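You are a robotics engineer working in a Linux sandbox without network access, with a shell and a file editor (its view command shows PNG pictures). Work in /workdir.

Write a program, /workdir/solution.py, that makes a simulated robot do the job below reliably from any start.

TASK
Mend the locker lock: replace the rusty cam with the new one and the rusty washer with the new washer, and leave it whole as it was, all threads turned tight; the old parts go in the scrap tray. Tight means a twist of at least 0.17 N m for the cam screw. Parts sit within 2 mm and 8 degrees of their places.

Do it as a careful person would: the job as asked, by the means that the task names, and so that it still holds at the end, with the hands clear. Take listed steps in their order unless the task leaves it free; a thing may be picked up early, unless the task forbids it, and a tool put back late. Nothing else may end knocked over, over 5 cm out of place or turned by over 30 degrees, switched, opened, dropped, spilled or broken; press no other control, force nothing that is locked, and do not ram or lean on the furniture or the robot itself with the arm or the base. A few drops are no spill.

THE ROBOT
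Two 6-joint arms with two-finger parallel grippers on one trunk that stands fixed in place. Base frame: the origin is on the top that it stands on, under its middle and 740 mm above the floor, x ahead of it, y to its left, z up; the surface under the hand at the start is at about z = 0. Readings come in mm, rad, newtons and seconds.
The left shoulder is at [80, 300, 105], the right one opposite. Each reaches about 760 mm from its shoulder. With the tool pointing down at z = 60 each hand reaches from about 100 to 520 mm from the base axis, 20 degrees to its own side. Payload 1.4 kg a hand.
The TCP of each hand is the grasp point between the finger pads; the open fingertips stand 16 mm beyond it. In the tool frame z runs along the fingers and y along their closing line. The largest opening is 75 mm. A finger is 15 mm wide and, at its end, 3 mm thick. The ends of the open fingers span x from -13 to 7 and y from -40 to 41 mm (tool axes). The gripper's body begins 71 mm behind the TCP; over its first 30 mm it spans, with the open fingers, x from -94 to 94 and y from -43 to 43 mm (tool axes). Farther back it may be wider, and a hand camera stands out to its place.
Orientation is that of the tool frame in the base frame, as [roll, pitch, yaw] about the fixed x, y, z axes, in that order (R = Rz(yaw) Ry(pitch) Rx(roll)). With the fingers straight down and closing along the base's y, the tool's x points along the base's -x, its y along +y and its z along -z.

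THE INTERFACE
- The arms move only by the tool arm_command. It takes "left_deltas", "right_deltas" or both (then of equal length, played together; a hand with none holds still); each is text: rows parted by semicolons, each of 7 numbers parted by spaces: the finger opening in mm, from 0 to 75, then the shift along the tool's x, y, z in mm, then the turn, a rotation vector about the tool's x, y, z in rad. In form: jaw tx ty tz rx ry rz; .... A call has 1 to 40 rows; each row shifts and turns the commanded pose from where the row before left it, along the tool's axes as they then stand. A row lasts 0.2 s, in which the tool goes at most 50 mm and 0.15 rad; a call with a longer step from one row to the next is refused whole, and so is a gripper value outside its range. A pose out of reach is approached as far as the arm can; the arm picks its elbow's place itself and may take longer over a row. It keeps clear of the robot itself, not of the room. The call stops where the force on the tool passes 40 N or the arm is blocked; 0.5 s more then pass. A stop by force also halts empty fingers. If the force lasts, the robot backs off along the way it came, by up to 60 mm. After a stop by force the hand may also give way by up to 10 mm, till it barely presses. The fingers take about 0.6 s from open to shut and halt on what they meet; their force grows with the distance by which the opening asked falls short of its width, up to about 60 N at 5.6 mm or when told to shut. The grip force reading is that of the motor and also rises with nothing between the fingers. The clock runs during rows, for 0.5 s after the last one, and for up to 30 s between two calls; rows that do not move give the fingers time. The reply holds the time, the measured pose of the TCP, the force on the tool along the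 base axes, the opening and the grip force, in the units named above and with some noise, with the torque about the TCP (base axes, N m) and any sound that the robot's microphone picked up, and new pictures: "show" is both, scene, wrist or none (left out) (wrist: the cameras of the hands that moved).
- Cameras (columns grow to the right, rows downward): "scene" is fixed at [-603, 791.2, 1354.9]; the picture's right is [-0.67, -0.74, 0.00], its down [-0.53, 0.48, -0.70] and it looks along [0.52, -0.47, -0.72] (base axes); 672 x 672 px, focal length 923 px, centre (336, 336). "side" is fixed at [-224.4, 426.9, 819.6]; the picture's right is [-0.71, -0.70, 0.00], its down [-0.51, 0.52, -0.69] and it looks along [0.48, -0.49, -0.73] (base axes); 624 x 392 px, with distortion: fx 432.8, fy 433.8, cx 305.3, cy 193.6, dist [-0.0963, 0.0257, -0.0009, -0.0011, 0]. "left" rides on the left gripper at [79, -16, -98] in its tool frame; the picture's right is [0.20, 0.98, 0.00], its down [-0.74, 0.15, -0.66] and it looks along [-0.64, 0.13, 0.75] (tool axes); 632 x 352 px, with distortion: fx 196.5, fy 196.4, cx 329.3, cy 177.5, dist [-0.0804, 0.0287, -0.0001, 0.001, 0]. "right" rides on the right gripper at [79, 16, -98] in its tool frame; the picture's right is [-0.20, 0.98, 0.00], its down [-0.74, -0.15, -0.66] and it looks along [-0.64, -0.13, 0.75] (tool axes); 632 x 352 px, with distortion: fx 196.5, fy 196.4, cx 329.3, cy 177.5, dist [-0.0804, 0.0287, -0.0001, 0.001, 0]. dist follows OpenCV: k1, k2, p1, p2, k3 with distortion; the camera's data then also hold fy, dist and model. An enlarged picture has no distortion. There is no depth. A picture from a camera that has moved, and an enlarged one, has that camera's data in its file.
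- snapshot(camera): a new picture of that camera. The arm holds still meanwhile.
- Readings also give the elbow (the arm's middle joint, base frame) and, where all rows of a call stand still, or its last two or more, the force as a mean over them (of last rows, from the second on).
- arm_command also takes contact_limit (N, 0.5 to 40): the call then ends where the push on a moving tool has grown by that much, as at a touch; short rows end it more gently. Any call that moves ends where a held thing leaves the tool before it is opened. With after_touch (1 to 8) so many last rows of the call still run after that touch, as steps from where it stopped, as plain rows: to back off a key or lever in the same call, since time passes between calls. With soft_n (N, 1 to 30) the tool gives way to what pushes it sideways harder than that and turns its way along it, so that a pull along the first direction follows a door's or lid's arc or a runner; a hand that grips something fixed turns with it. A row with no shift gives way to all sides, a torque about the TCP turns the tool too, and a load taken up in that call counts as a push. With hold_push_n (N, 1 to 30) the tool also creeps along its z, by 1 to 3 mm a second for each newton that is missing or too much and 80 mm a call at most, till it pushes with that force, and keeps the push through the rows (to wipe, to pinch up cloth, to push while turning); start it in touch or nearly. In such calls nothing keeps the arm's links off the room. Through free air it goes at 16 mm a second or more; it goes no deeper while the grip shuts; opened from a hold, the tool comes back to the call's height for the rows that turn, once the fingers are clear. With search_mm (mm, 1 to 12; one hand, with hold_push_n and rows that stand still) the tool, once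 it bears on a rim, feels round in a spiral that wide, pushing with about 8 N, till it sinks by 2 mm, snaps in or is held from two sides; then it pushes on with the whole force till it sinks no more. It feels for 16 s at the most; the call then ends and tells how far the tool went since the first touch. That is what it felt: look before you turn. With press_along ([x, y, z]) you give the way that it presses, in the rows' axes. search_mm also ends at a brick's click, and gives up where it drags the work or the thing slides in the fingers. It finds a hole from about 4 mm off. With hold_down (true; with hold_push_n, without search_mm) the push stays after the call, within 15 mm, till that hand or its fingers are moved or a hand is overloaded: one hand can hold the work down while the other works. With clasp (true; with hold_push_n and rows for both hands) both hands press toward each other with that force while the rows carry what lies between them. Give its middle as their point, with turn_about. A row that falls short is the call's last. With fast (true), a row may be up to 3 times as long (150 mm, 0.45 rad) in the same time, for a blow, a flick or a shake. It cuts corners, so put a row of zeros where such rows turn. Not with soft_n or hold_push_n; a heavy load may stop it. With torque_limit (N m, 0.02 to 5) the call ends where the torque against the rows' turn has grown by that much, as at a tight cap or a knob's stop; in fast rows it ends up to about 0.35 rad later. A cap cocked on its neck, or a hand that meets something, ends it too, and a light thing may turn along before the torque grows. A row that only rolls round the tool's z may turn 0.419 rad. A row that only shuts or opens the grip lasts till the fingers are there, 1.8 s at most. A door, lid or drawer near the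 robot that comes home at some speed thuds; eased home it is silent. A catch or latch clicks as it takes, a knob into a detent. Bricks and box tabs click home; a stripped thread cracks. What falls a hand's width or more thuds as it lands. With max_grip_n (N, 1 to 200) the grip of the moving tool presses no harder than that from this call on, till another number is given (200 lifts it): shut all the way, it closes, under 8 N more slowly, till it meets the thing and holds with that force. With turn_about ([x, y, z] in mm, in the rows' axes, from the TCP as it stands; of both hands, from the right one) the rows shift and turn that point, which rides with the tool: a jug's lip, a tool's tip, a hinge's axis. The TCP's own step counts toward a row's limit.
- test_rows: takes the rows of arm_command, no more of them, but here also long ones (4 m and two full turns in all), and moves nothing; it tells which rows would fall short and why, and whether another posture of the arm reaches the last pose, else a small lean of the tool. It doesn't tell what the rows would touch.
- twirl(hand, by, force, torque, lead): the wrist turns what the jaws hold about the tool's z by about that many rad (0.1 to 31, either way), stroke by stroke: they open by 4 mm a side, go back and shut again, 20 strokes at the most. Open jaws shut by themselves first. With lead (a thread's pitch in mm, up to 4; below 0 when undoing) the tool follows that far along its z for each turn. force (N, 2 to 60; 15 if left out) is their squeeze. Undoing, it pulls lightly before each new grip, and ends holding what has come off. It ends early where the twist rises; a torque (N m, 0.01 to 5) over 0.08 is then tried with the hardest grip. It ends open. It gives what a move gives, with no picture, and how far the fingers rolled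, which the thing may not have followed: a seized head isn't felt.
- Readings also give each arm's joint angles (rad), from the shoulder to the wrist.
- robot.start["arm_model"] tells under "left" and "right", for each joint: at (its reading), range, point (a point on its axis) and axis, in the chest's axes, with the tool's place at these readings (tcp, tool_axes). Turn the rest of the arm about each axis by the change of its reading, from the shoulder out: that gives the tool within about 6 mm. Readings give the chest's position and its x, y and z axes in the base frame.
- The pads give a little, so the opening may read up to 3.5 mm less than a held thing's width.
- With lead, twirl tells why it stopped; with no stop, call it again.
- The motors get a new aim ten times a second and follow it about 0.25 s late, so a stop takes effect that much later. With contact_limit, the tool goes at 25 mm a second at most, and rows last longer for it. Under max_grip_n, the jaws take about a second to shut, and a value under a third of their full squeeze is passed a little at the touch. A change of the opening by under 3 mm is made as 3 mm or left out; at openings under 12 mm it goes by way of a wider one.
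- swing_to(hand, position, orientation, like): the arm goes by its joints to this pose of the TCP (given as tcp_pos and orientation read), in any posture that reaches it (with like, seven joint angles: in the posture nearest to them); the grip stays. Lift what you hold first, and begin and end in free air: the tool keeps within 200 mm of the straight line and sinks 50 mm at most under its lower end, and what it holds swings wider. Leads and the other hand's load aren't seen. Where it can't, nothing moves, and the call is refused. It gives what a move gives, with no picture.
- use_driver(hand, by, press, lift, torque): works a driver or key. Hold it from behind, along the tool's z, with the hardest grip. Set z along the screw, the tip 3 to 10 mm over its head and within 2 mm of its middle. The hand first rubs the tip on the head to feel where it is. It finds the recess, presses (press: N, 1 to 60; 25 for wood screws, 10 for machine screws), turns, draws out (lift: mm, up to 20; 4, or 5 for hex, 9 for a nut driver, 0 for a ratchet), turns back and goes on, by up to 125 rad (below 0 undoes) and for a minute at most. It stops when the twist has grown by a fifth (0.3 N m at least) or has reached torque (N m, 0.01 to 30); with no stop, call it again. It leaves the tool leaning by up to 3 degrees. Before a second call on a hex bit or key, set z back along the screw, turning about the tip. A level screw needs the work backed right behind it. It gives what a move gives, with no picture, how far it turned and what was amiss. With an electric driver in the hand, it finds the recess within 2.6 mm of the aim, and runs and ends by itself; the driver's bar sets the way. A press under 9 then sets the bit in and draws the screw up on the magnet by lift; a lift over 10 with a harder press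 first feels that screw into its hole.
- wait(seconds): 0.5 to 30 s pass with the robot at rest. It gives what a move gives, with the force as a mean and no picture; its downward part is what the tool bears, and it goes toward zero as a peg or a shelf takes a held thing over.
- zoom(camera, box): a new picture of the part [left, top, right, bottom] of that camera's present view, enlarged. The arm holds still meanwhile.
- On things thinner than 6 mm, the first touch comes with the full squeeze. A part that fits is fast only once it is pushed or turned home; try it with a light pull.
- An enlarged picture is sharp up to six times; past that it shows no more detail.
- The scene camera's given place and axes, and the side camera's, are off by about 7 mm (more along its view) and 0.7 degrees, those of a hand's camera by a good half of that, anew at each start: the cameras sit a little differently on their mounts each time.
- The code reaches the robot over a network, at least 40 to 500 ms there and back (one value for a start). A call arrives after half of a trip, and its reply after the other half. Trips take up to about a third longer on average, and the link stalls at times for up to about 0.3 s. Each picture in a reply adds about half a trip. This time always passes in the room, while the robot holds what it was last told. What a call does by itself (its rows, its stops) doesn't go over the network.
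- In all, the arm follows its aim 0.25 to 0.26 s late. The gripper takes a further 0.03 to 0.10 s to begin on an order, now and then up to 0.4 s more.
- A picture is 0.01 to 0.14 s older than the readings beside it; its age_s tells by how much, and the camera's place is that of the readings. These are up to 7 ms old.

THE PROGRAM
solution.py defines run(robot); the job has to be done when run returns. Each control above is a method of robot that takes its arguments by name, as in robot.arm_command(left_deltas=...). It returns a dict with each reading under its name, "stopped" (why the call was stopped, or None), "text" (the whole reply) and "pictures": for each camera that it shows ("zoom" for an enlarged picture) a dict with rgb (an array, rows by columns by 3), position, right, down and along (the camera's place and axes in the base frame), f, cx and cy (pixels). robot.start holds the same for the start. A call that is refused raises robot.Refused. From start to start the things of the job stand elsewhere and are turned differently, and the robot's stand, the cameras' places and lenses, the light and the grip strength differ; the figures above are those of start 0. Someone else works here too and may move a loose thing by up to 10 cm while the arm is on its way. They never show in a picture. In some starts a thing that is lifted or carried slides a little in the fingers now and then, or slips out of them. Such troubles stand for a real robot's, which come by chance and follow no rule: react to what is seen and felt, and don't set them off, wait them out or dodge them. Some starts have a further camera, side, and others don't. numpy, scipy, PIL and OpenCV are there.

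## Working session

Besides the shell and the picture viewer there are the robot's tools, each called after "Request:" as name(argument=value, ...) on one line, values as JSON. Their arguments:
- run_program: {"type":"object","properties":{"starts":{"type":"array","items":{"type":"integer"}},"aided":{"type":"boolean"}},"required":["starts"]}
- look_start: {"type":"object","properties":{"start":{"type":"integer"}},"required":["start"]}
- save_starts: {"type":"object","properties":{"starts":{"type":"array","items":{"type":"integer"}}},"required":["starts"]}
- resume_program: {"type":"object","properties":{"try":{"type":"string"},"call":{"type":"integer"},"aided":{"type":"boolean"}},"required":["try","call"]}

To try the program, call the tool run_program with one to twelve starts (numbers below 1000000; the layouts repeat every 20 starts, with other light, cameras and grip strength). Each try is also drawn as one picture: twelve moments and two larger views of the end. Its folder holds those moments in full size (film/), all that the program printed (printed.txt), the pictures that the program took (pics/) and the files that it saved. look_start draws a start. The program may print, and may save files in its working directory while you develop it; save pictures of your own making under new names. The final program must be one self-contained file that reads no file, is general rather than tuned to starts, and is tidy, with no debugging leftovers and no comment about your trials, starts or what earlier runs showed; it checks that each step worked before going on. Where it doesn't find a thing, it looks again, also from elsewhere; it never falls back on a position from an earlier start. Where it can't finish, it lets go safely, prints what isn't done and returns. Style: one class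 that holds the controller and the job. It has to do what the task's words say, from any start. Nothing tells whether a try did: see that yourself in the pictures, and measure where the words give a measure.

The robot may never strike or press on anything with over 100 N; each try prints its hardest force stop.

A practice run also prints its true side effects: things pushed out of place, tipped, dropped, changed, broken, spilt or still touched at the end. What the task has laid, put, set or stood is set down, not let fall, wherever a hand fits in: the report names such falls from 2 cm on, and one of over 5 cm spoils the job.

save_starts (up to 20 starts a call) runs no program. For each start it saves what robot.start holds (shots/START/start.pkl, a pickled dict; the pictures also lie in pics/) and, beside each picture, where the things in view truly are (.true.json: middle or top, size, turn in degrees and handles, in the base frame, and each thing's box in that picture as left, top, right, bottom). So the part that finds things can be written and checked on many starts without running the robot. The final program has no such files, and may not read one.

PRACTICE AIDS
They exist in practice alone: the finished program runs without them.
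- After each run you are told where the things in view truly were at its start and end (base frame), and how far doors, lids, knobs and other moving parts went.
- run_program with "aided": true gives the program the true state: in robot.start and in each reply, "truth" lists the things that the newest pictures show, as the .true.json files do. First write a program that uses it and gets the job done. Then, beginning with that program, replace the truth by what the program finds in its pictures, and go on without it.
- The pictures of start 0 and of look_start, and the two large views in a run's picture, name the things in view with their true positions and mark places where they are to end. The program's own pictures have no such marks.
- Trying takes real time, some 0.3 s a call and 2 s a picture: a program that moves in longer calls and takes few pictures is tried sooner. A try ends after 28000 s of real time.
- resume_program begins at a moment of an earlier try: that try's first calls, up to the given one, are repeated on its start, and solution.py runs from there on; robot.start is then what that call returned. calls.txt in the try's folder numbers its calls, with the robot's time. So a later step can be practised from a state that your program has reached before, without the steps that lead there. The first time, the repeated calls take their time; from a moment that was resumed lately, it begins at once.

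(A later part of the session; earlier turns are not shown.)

View /workdir/pics/all0.png

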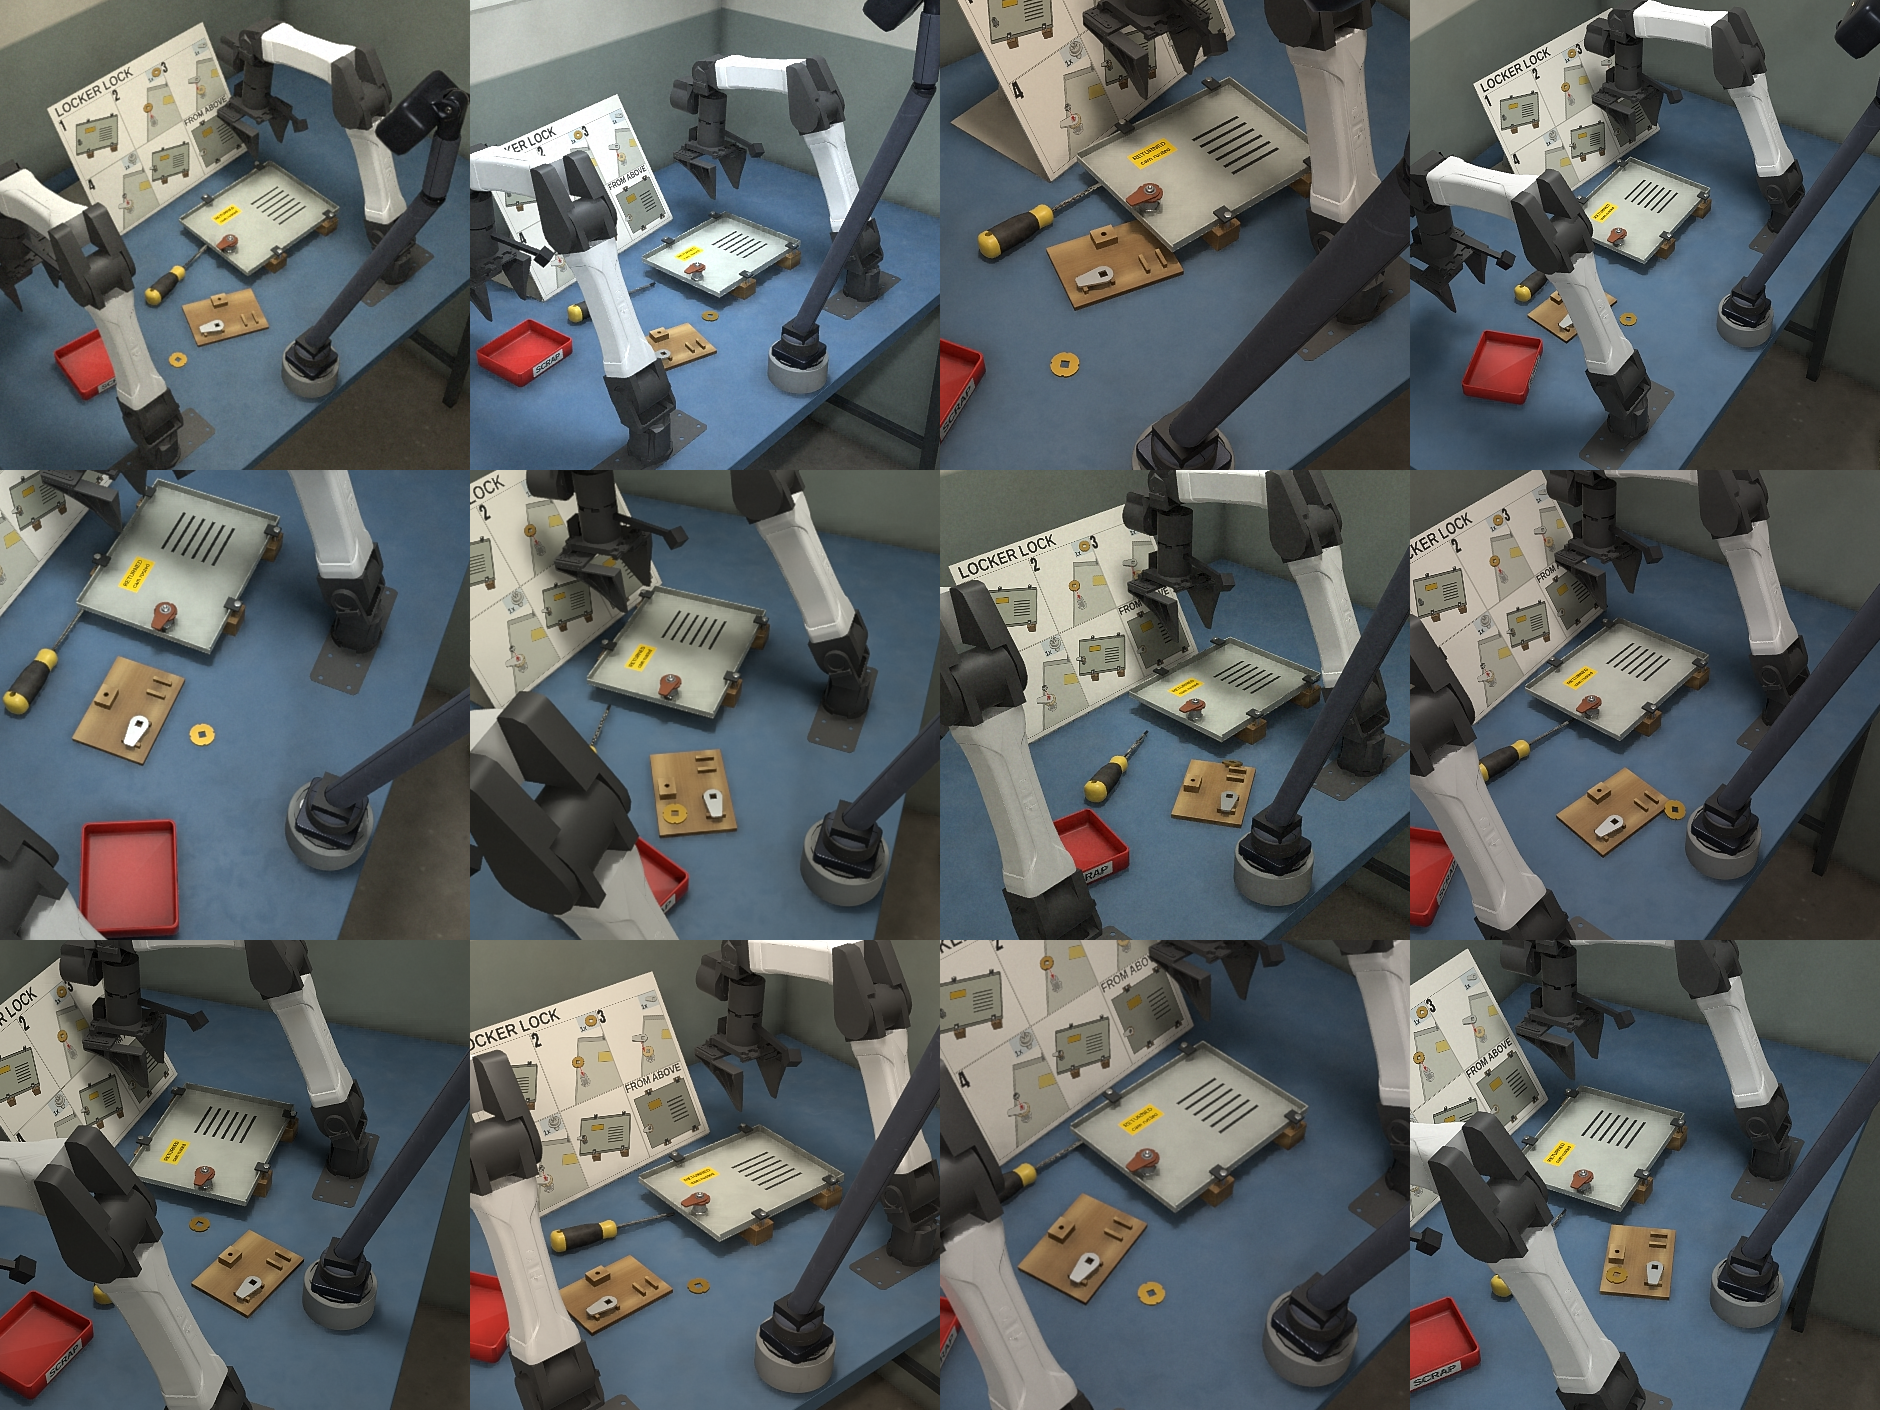

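```bash
cd /workdir; cat > solution.py <<'EOF'
import numpy as np
from PIL import Image
def proj(p,X):
    d=np.array(X,float)-p['position']
    z=d@p['along']
    return p['cx']+p['f']*(d@p['right'])/z, p['cy']+p['f']*(d@p['down'])/z
def run(robot):
    p=robot.start['pictures']['scene']
    T={t['name']:t for t in robot.start['truth']}
    print(T)
    for n,h in [('leaflet',130),('rusty cam',40),('spares board',70),('new washer',40),('cross screwdriver',90)]:
        u,v=proj(p,T[n]['centre'])
        r=robot.zoom(camera='scene',box=[int(u-h),int(v-h),int(u+h),int(v+h)])
        z=r['pictures']['zoom']
        print(n,{a:(b if a!='rgb' else b.shape) for a,b in z.items()},r['time_s'] if 'time_s' in r else r.keys(), r['text'])
    u,v=proj(p,T['leaflet']['centre'])
    for du in(-55,55):
      for dv in (-50,50):
        r=robot.zoom(camera='scene',box=[int(u+du-60),int(v+dv-60),int(u+du+60),int(v+dv+60)])
    r=robot.zoom(camera='right',box=[280,170,400,290])
    z=r['pictures']['zoom']
    print({a:(b if a!='rgb' else b.shape) for a,b in z.items()})
    r=robot.zoom(camera='right',box=[0,0,632,352])
    z=r['pictures']['zoom']
    print({a:(b if a!='rgb' else b.shape) for a,b in z.items()})
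    r=robot.zoom(camera='right',box=[500,140,600,240])
    z=r['pictures']['zoom']
    print({a:(b if a!='rgb' else b.shape) for a,b in z.items()})
    print(r['text'])
EOF
```

```text
(no output)
```

Request:
run_program(starts=[0], aided=true)

```text
start 0: the program ran to its end; ended at 1 s after 12 calls; force stops 0; side effects: none; picture: runs/002_start0/film.png
truly, at the start (base frame, mm): new washer middle [183.0, 151.0, 2.0], turned -78.0 degrees; new cam middle [188.0, 63.0, 18.0], turned -114.0 degrees; cam screw middle [300.0, -90.0, 57.0], turned -90.0 degrees; rusty cam middle [300.0, -79.0, 58.0], turned -90.0 degrees; rusty washer middle [300.0, -90.0, 55.0], turned -90.0 degrees; scrap tray top [270.0, 260.0, 4.0], turned -98.0 degrees; red scrap tray middle [270.0, 260.0, 15.0], turned -98.0 degrees; leaflet middle [602.0, -145.0, 133.0], turned -87.0 degrees; cross screwdriver middle [338.0, 6.0, 15.0], turned -78.0 degrees; spares board middle [197.0, 21.0, 10.0], turned -114.0 degrees
truly, at the end (base frame, mm): new washer middle [183.0, 151.0, 2.0], turned -78.0 degrees; new cam middle [188.0, 63.0, 18.0], turned -114.0 degrees; cam screw middle [300.0, -90.0, 57.0], turned -90.0 degrees; rusty cam middle [300.0, -79.0, 58.0], turned -90.0 degrees; rusty washer middle [300.0, -90.0, 55.0], turned -90.0 degrees; scrap tray top [270.0, 260.0, 4.0], turned -98.0 degrees; red scrap tray middle [270.0, 260.0, 15.0], turned -98.0 degrees; leaflet middle [602.0, -145.0, 133.0], turned -87.0 degrees; cross screwdriver middle [338.0, 6.0, 15.0], turned -78.0 degrees; spares board middle [197.0, 21.0, 10.0], turned -114.0 degrees
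 an f, cx and cy of its own
rusty cam {'position': array([-603. ,  791.2, 1354.9]), 'right': array([-0.6716, -0.7409,  0.    ]), 'down': array([-0.5314,  0.4817, -0.6969]), 'along': array([ 0.5163, -0.468 , -0.7172]), 'f': 7754.5, 'cx': 176.4, 'cy': 319.2, 'age_s': 0.099, 'rgb': (672, 672, 3)} dict_keys(['stopped', 'text', '8.40 times; it has an f, cx and cy of its own', 'truth', 'pictures']) 8.40 times; it has an f, cx and cy of its own
spares board {'position': array([-603. ,  791.2, 1354.9]), 'right': array([-0.6716, -0.7409,  0.    ]), 'down': array([-0.5314,  0.4817, -0.6969]), 'along': array([ 0.5163, -0.468 , -0.7172]), 'f': 4431.1, 'cx': 254.4, 'cy': -19.2, 'age_s': 0.066, 'rgb': (672, 672, 3)} dict_keys(['stopped', 'text', '4.80 times; it has an f, cx and cy of its own', 'truth', 'pictures']) 4.80 times; it has an f, cx and cy of its own
new washer {'position': array([-603. ,  791.2, 1354.9]), 'right': array([-0.6716, -0.7409,  0.    ]), 'down': array([-0.5314,  0.4817, -0.6969]), 'along': array([ 0.5163, -0.468 , -0.7172]), 'f': 7754.5, 'cx': 588.0, 'cy': -663.6, 'age_s': 0.053, 'rgb': (672, 672, 3)} dict_keys(['stopped', 'text', '8.40 times; it has an f, cx and cy of its own', 'truth', 'pictures']) 8.40 times; it has an f, cx and cy of its own
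cross screwdriver {'position': array([-603. ,  791.2, 1354.9]), 'right': array([-0.6716, -0.7409,  0.    ]), 'down': array([-0.5314,  0.4817, -0.6969]), 'along': array([ 0.5163, -0.468 , -0.7172]), 'f': 3446.4, 'cx': 433.1, 'cy': 231.5, 'age_s': 0.086, 'rgb': (672, 672, 3)} dict_keys(['stopped', 'text', '3.73 times; it has an f, cx and cy of its own', 'truth', 'pictures']) 3.73 times; it has an f, cx and cy of its own
{'position': array([ 321.9, -278.2,  220.6]), 'right': array([0.2088, 0.9778, 0.0195]), 'down': array([ 0.7402, -0.171 ,  0.6503]), 'along': array([ 0.6392, -0.1214, -0.7595]), 'f': 557.5, 'cx': 284.5, 'cy': 21.3, 'age_s': 0.02, 'rgb': (351, 632, 3)}
{'position': array([ 321.9, -278.2,  220.6]), 'right': array([0.2088, 0.9778, 0.0195]), 'down': array([ 0.7402, -0.171 ,  0.6503]), 'along': array([ 0.6392, -0.1214, -0.7595]), 'f': 186.3, 'cx': 326.2, 'cy': 177.0, 'age_s': 0.03, 'rgb': (351, 632, 3)}
{'position': array([ 321.9, -278.2,  220.6]), 'right': array([0.2088, 0.9778, 0.0195]), 'down': array([ 0.7402, -0.171 ,  0.6503]), 'along': array([ 0.6392, -0.1214, -0.7595]), 'f': 652.3, 'cx': -448.2, 'cy': 131.5, 'age_s': 0.044, 'rgb': (351, 632, 3)}
3.32 times; it has an f, cx and cy of its own
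```

```bash
cd /workdir; ls -R runs/002_start0; cat runs/002_start0/calls.txt; head -c 1500 runs/002_start0/printed.txt
```

```text
runs/002_start0:
calls.txt
film
film.png
pics
printed.txt
solution.py

runs/002_start0/film:
00_0s.png
01_0s.png
02_0s.png
03_0s.png
04_0s.png
05_0s.png
06_1s.png
07_1s.png
08_1s.png
09_1s.png
10_1s.png
11_1s.png

runs/002_start0/pics:
000_left.json
000_left.png
000_right.json
000_right.png
000_scene.json
000_scene.png
000_side.json
000_side.png
001_zoom.json
001_zoom.png
002_zoom.json
002_zoom.png
003_zoom.json
003_zoom.png
004_zoom.json
004_zoom.png
005_zoom.json
005_zoom.png
006_zoom.json
006_zoom.png
007_zoom.json
007_zoom.png
008_zoom.json
008_zoom.png
009_zoom.json
009_zoom.png
010_zoom.json
010_zoom.png
011_zoom.json
011_zoom.png
012_zoom.json
012_zoom.png
1 0.1 s zoom
2 0.2 s zoom
3 0.3 s zoom
4 0.4 s zoom
5 0.5 s zoom
6 0.6 s zoom
7 0.7 s zoom
8 0.8 s zoom
9 0.9 s zoom
10 1.0 s zoom
11 1.1 s zoom
12 1.2 s zoom
{'new washer': {'name': 'new washer', 'centre': [183.0, 151.0, 2.0], 'size': [32.0, 32.0, 3.0], 'yaw': -78.0, 'tilt': 0, 'foot_top_z': [0.0, 3.0]}, 'new cam': {'name': 'new cam', 'centre': [188.0, 63.0, 18.0], 'size': [45.0, 24.0, 3.0], 'yaw': -114.0, 'tilt': 0, 'foot_top_z': [16.0, 19.0]}, 'cam screw': {'name': 'cam screw', 'centre': [300.0, -90.0, 57.0], 'size': [15.0, 15.0, 15.0], 'yaw': -90.0, 'tilt': 0, 'foot_top_z': [50.0, 65.0]}, 'rusty cam': {'name': 'rusty cam', 'centre': [300.0, -79.0, 58.0], 'size': [45.0, 24.0, 3.0], 'yaw': -90.0, 'tilt': 0, 'foot_top_z': [57.0, 60.0]}, 'rusty washer': {'name': 'rusty washer', 'centre': [300.0, -90.0, 55.0], 'size': [32.0, 32.0, 3.0], 'yaw': -90.0, 'tilt': 0, 'foot_top_z': [54.0, 57.0]}, 'scrap tray': {'name': 'scrap tray', 'top': [270.0, 260.0, 4.0], 'size': [120.0, 100.0], 'yaw':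 -98.0}, 'red scrap tray': {'name': 'red scrap tray', 'centre': [270.0, 260.0, 15.0], 'size': [130.0, 110.0, 30.0], 'yaw': -98.0, 'tilt': 0, 'foot_top_z': [0.0, 30.0]}, 'leaflet': {'name': 'leaflet', 'centre': [602.0, -145.0, 133.0], 'size': [420.0, 193.0, 265.0], 'yaw': -87.0, 'tilt': 0, 'foot_top_z': [0.0, 265.0]}, 'cross screwdriver': {'name': 'cross screwdriver', 'centre': [338.0, 6.0, 15.0], 'size': [204.0, 34.0, 31.0], 'yaw': -78.0, 'tilt': 0, 'foot_top_z': [0.0, 31.0], 'handles': [[326.0, 61.0, 15.0]]}, 'spares board': {'name': 'spares board', 'centre': [197.0, 21.0, 10.0], 'size': [140.0, 100.0, 20.0], 'yaw': -114.0, 'tilt': 0, 'foot_top_z': [0.0
```

```bash
cd /workdir; mkdir -p tools; cat > tools/mont.py <<'EOF'
import sys
from PIL import Image, ImageDraw
def mont(files,out,cols=3,w=None):
    ims=[Image.open(f).convert('RGB') for f in files]
    if w: ims=[im.resize((w,int(im.height*w/im.width)),Image.LANCZOS) for im in ims]
    W=max(i.width for i in ims);H=max(i.height for i in ims)
    rows=(len(ims)+cols-1)//cols
    M=Image.new('RGB',(W*cols,H*rows))
    for k,im in enumerate(ims):
        M.paste(im,(W*(k%cols),H*(k//cols)))
        ImageDraw.Draw(M).text((W*(k%cols)+3,H*(k//cols)+3),'/'.join(files[k].split('/')[-3::2]),fill=(255,255,0))
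    M.save(out)
if __name__=='__main__':
    mont(sys.argv[4:],sys.argv[1],int(sys.argv[2]),int(sys.argv[3]) or None)
EOF
P=runs/002_start0/pics; python3 tools/mont.py pics/m.png 2 0 $P/00[1-4]_zoom.png;python3 tools/mont.py pics/m2.png 2 0 $P/00[6-9]_zoom.png
```

```text
(no output)
```

View /workdir/pics/m.png

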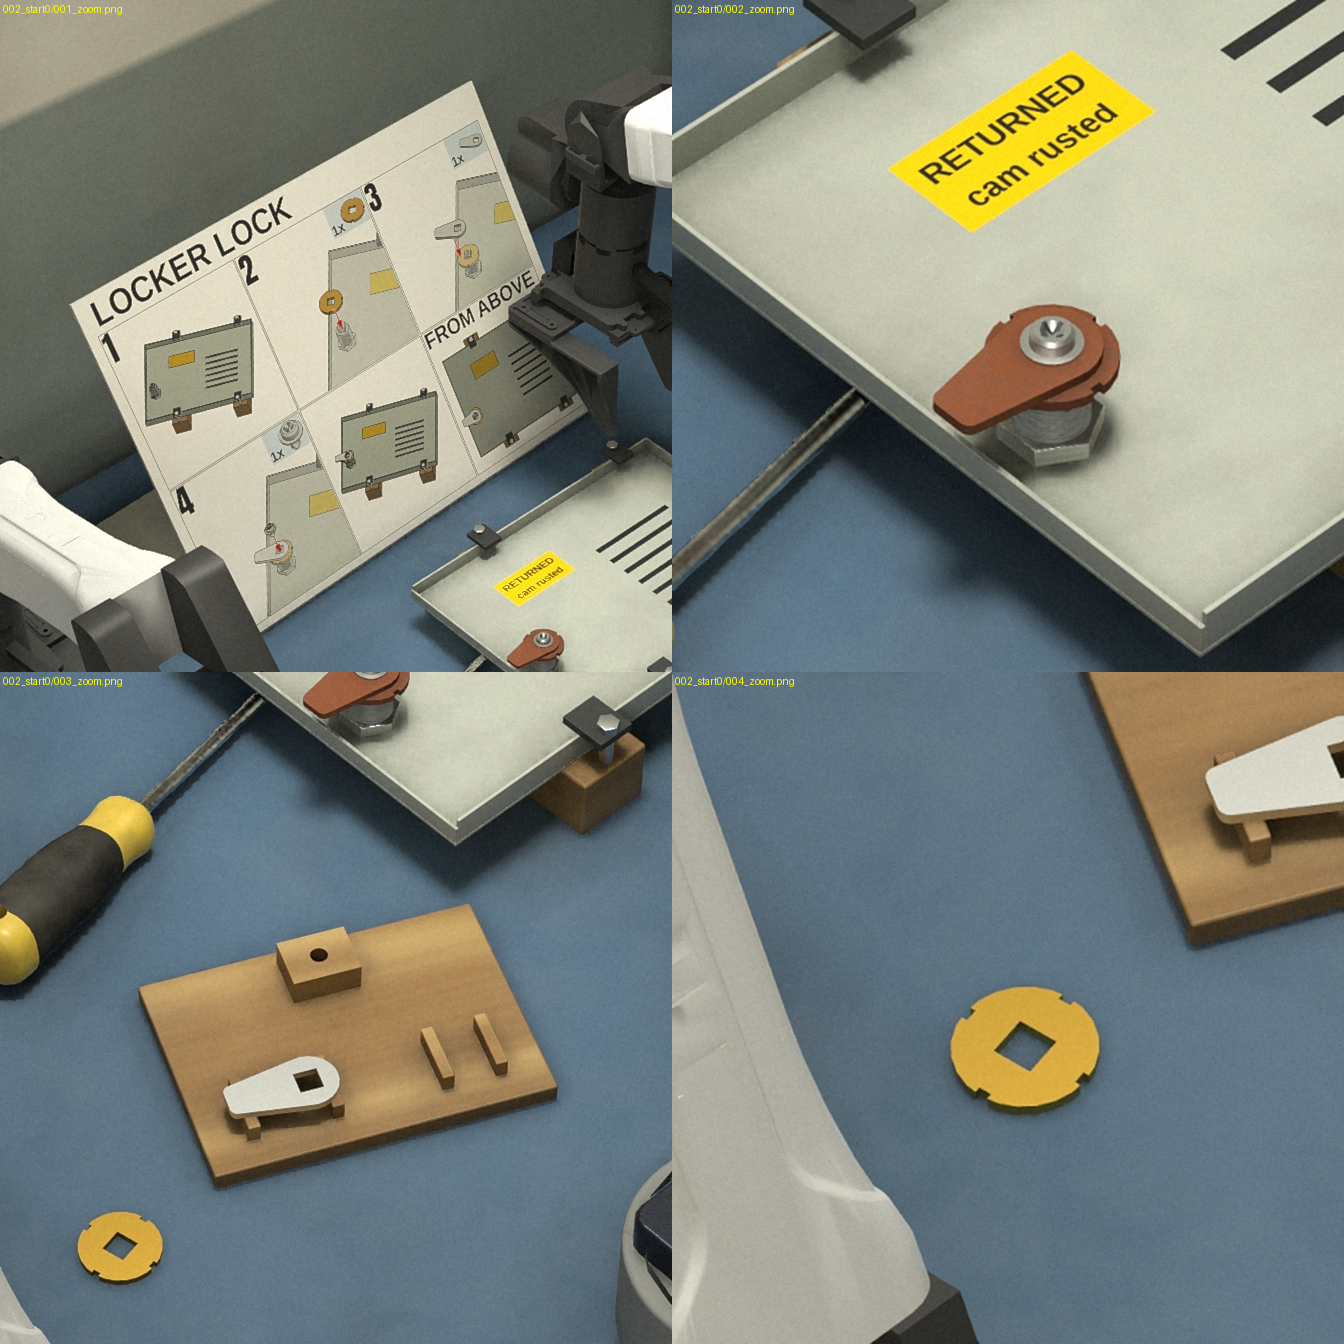

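View /workdir/pics/m2.png

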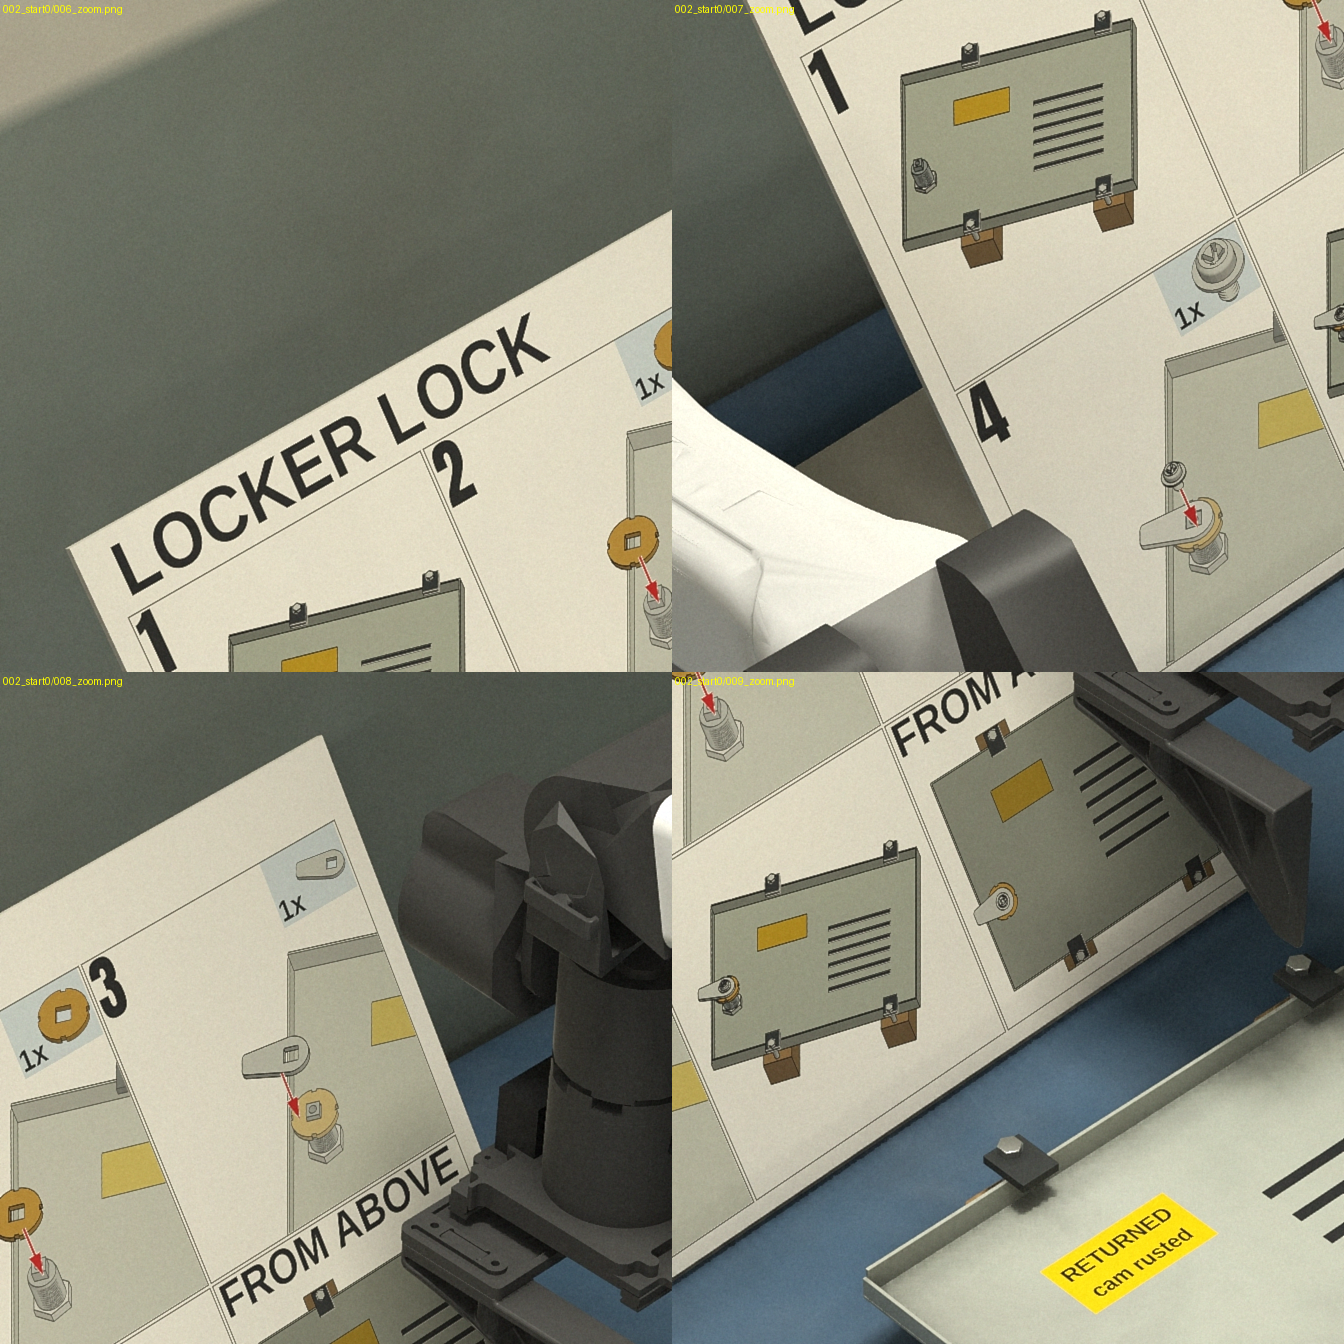

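```bash
cd /workdir; cat > solution.py <<'EOF'
import numpy as np, os, time
from scipy.spatial.transform import Rotation as Rot
np.set_printoptions(precision=2,suppress=True,linewidth=200)
def Rdown(yaw,pitch=0):
    return Rot.from_euler('z',yaw,degrees=True).as_matrix()@Rot.from_euler('y',-pitch,degrees=True).as_matrix()@np.diag([-1.,1,-1])
def run(robot):
    print(os.getcwd(), os.listdir('.'), os.path.exists('/workdir/tools'))
    st=robot.start
    h='right'
    def pose(r): return np.array(r[h+'_tcp_pos']),Rot.from_euler('xyz',r[h+'_orientation']).as_matrix()
    def show(r,t=''):
        p,R=pose(r)
        print(t,r['time_s'],p,np.degrees(r[h+'_orientation']),r[h+'_wrist_force'],r[h+'_ft_torque'],r[h+'_gripper_width'],r[h+'_joint angles'],r['stopped'])
    def rows(p0,R0,p1,R1,jaw):
        rv=Rot.from_matrix(R0.T@R1).as_rotvec()
        n=int(max(1,np.ceil(np.linalg.norm(p1-p0)/25),np.ceil(np.linalg.norm(rv)/0.12)))
        out=[]
        for i in range(n):
            Ri=R0@Rot.from_rotvec(rv*i/n).as_matrix()
            out.append([jaw,*(Ri.T@(p1-p0)/n),*(rv/n)])
        return ';'.join(' '.join(f'{v:.5f}' for v in r) for r in out)
    show(st)
    r=robot.arm_command(right_deltas='75 0 0 0 0 0 0'); show(r,'zero'); print(r['text'])
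    r=robot.arm_command(right_deltas='75 0 0 0 0 0 0'); show(r,'zero')
    p,R=pose(r)
    tgt=np.array([300,-90,120.]);Rt=Rdown(90)
    print(robot.test_rows(right_deltas=rows(p,R,tgt,Rt,75)))
    r=robot.arm_command(right_deltas=rows(p,R,tgt,Rt,75),show='wrist'); show(r,'go')
    for i in range(5):
        p,R=pose(r)
        r=robot.arm_command(right_deltas=rows(p,R,tgt,Rt,75)); show(r,'fix')
    for ax in range(3):
      for sgn in (1,-1):
        for i in range(8):
            d=[0,0,0];d[ax]=sgn*1.0
            r=robot.arm_command(right_deltas=f'75 {d[0]} {d[1]} {d[2]} 0 0 0'); show(r,f'step {d}')
    r=robot.wait(seconds=2);show(r,'wait')
    for jaw in (75,40,20,0):
        r=robot.arm_command(right_deltas=f'{jaw} 0 0 0 0 0 0'); show(r,f'jaw {jaw}')
        r=robot.zoom(camera='right',box=[230,110,430,221])
    r=robot.zoom(camera='right',box=[277,120,382,178])
    r=robot.snapshot(camera='right');print(r['text'])
    r=robot.snapshot(camera='scene')
EOF
```

```text
(no output)
```

Request:
run_program(starts=[0], aided=true)

```text
start 0: the program ran to its end; ended at 53 s after 69 calls; force stops 0; side effects: none; picture: runs/003_start0/film.png
truly, at the start (base frame, mm): new washer middle [183.0, 151.0, 2.0], turned -78.0 degrees; new cam middle [188.0, 63.0, 18.0], turned -114.0 degrees; cam screw middle [300.0, -90.0, 57.0], turned -90.0 degrees; rusty cam middle [300.0, -79.0, 58.0], turned -90.0 degrees; rusty washer middle [300.0, -90.0, 55.0], turned -90.0 degrees; scrap tray top [270.0, 260.0, 4.0], turned -98.0 degrees; red scrap tray middle [270.0, 260.0, 15.0], turned -98.0 degrees; leaflet middle [602.0, -145.0, 133.0], turned -87.0 degrees; cross screwdriver middle [338.0, 6.0, 15.0], turned -78.0 degrees; spares board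 middle [197.0, 21.0, 10.0], turned -114.0 degrees
truly, at the end (base frame, mm): new washer middle [183.0, 151.0, 2.0], turned -78.0 degrees; new cam middle [188.0, 63.0, 18.0], turned -114.0 degrees; cam screw middle [300.0, -90.0, 57.0], turned -90.0 degrees; rusty cam middle [300.0, -79.0, 58.0], turned -90.0 degrees; rusty washer middle [300.0, -90.0, 55.0], turned -90.0 degrees; scrap tray top [270.0, 260.0, 4.0], turned -98.0 degrees; cross screwdriver middle [338.0, 6.0, 15.0], turned -78.0 degrees; red scrap tray middle [270.0, 260.0, 15.0], turned -98.0 degrees; spares board middle [197.0, 21.0, 10.0], turned -114.0 degrees; leaflet middle [602.0, -145.0, 133.0], turned -87.0 degrees
0.08, -0.03] 75.1 [0.827, 0.281, 0.0, 1.503, 1.33, 1.573, -0.735] None
step [0, 0, 1.0] 39.0 [298.4 -84.8 124.6] [-178.82    1.2   -90.41] [0.5, 0.5, 0.9] [-0.02, 0.08, -0.01] 75.1 [0.827, 0.281, 0.0, 1.503, 1.33, 1.573, -0.735] None
step [0, 0, 1.0] 39.7 [299.1 -84.  124.3] [-178.59    1.32  -90.41] [0.9, 1.2, 0.6] [-0.04, 0.04, -0.01] 75.1 [0.827, 0.281, 0.0, 1.503, 1.325, 1.573, -0.735] None
step [0, 0, -1.0] 40.5 [299.2 -83.9 124.3] [-178.59    1.32  -90.41] [1.1, 0.2, 1.7] [-0.01, 0.08, -0.03] 75.1 [0.827, 0.281, 0.0, 1.503, 1.325, 1.573, -0.735] None
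step [0, 0, -1.0] 41.3 [299.2 -84.  124.2] [-178.59    1.32  -90.41] [-0.2, 1.1, 0.1] [0.0, 0.04, 0.02] 75.1 [0.827, 0.281, 0.0, 1.503, 1.325, 1.573, -0.735] None
step [0, 0, -1.0] 42.0 [299.3 -84.  124.3] [-178.59    1.32  -90.41] [0.1, 1.1, 0.5] [0.02, 0.0, -0.01] 75.1 [0.827, 0.281, 0.0, 1.503, 1.325, 1.573, -0.735] None
step [0, 0, -1.0] 42.8 [299.3 -84.1 124.3] [-178.59    1.32  -90.41] [-0.2, 1.4, -0.6] [0.02, 0.01, 0.02] 75.1 [0.827, 0.281, 0.0, 1.503, 1.325, 1.573, -0.735] None
step [0, 0, -1.0] 43.6 [299.3 -84.1 124.3] [-178.59    1.32  -90.41] [-0.9, -0.3, 0.4] [-0.01, 0.06, -0.01] 75.1 [0.827, 0.281, 0.0, 1.503, 1.325, 1.573, -0.737] None
step [0, 0, -1.0] 44.3 [299.4 -84.1 124.3] [-178.59    1.32  -90.41] [0.4, -0.7, 0.1] [0.03, 0.03, -0.03] 75.1 [0.827, 0.281, 0.0, 1.503, 1.325, 1.573, -0.737] None
step [0, 0, -1.0] 45.1 [299.4 -84.2 124.4] [-178.59    1.32  -90.47] [-1.0, -0.6, -0.6] [0.03, 0.03, -0.03] 75.1 [0.827, 0.281, 0.0, 1.503, 1.325, 1.573, -0.737] None
step [0, 0, -1.0] 45.9 [299.5 -84.3 124.5] [-178.59    1.32  -90.47] [-0.8, 0.0, -1.4] [0.04, -0.02, -0.03] 75.1 [0.827, 0.281, 0.0, 1.501, 1.326, 1.573, -0.737] None
wait 48.4 [299.6 -84.3 125. ] [-178.59    1.32  -90.47] [-2.3, -1.9, -1.8] [0.03, -0.02, 0.01] 75.1 [0.826, 0.281, 0.0, 1.501, 1.326, 1.574, -0.737] None
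jaw 75 49.2 [299.7 -84.3 125. ] [-178.59    1.38  -90.47] [-1.0, -0.8, -1.4] [0.06, 0.03, -0.01] 75.1 [0.826, 0.281, 0.0, 1.501, 1.326, 1.574, -0.737] None
jaw 40 50.3 [299.8 -84.3 125.1] [-178.48    1.38  -90.47] [-1.0, 0.0, -1.0] [0.07, 0.05, 0.03] 40.0 [0.826, 0.281, 0.0, 1.501, 1.326, 1.574, -0.737] None
jaw 20 51.5 [299.9 -84.3 125.2] [-178.48    1.38  -90.47] [-0.1, -0.3, -0.6] [0.03, -0.01, -0.02] 20.0 [0.826, 0.281, 0.0, 1.499, 1.326, 1.574, -0.737] None
jaw 0 52.6 [299.9 -84.3 125.2] [-178.48    1.38  -90.47] [-1.3, -0.4, -0.6] [0.01, 0.02, 0.02] 0.0 [0.826, 0.281, 0.0, 1.499, 1.326, 1.574, -0.737] None
taken
```

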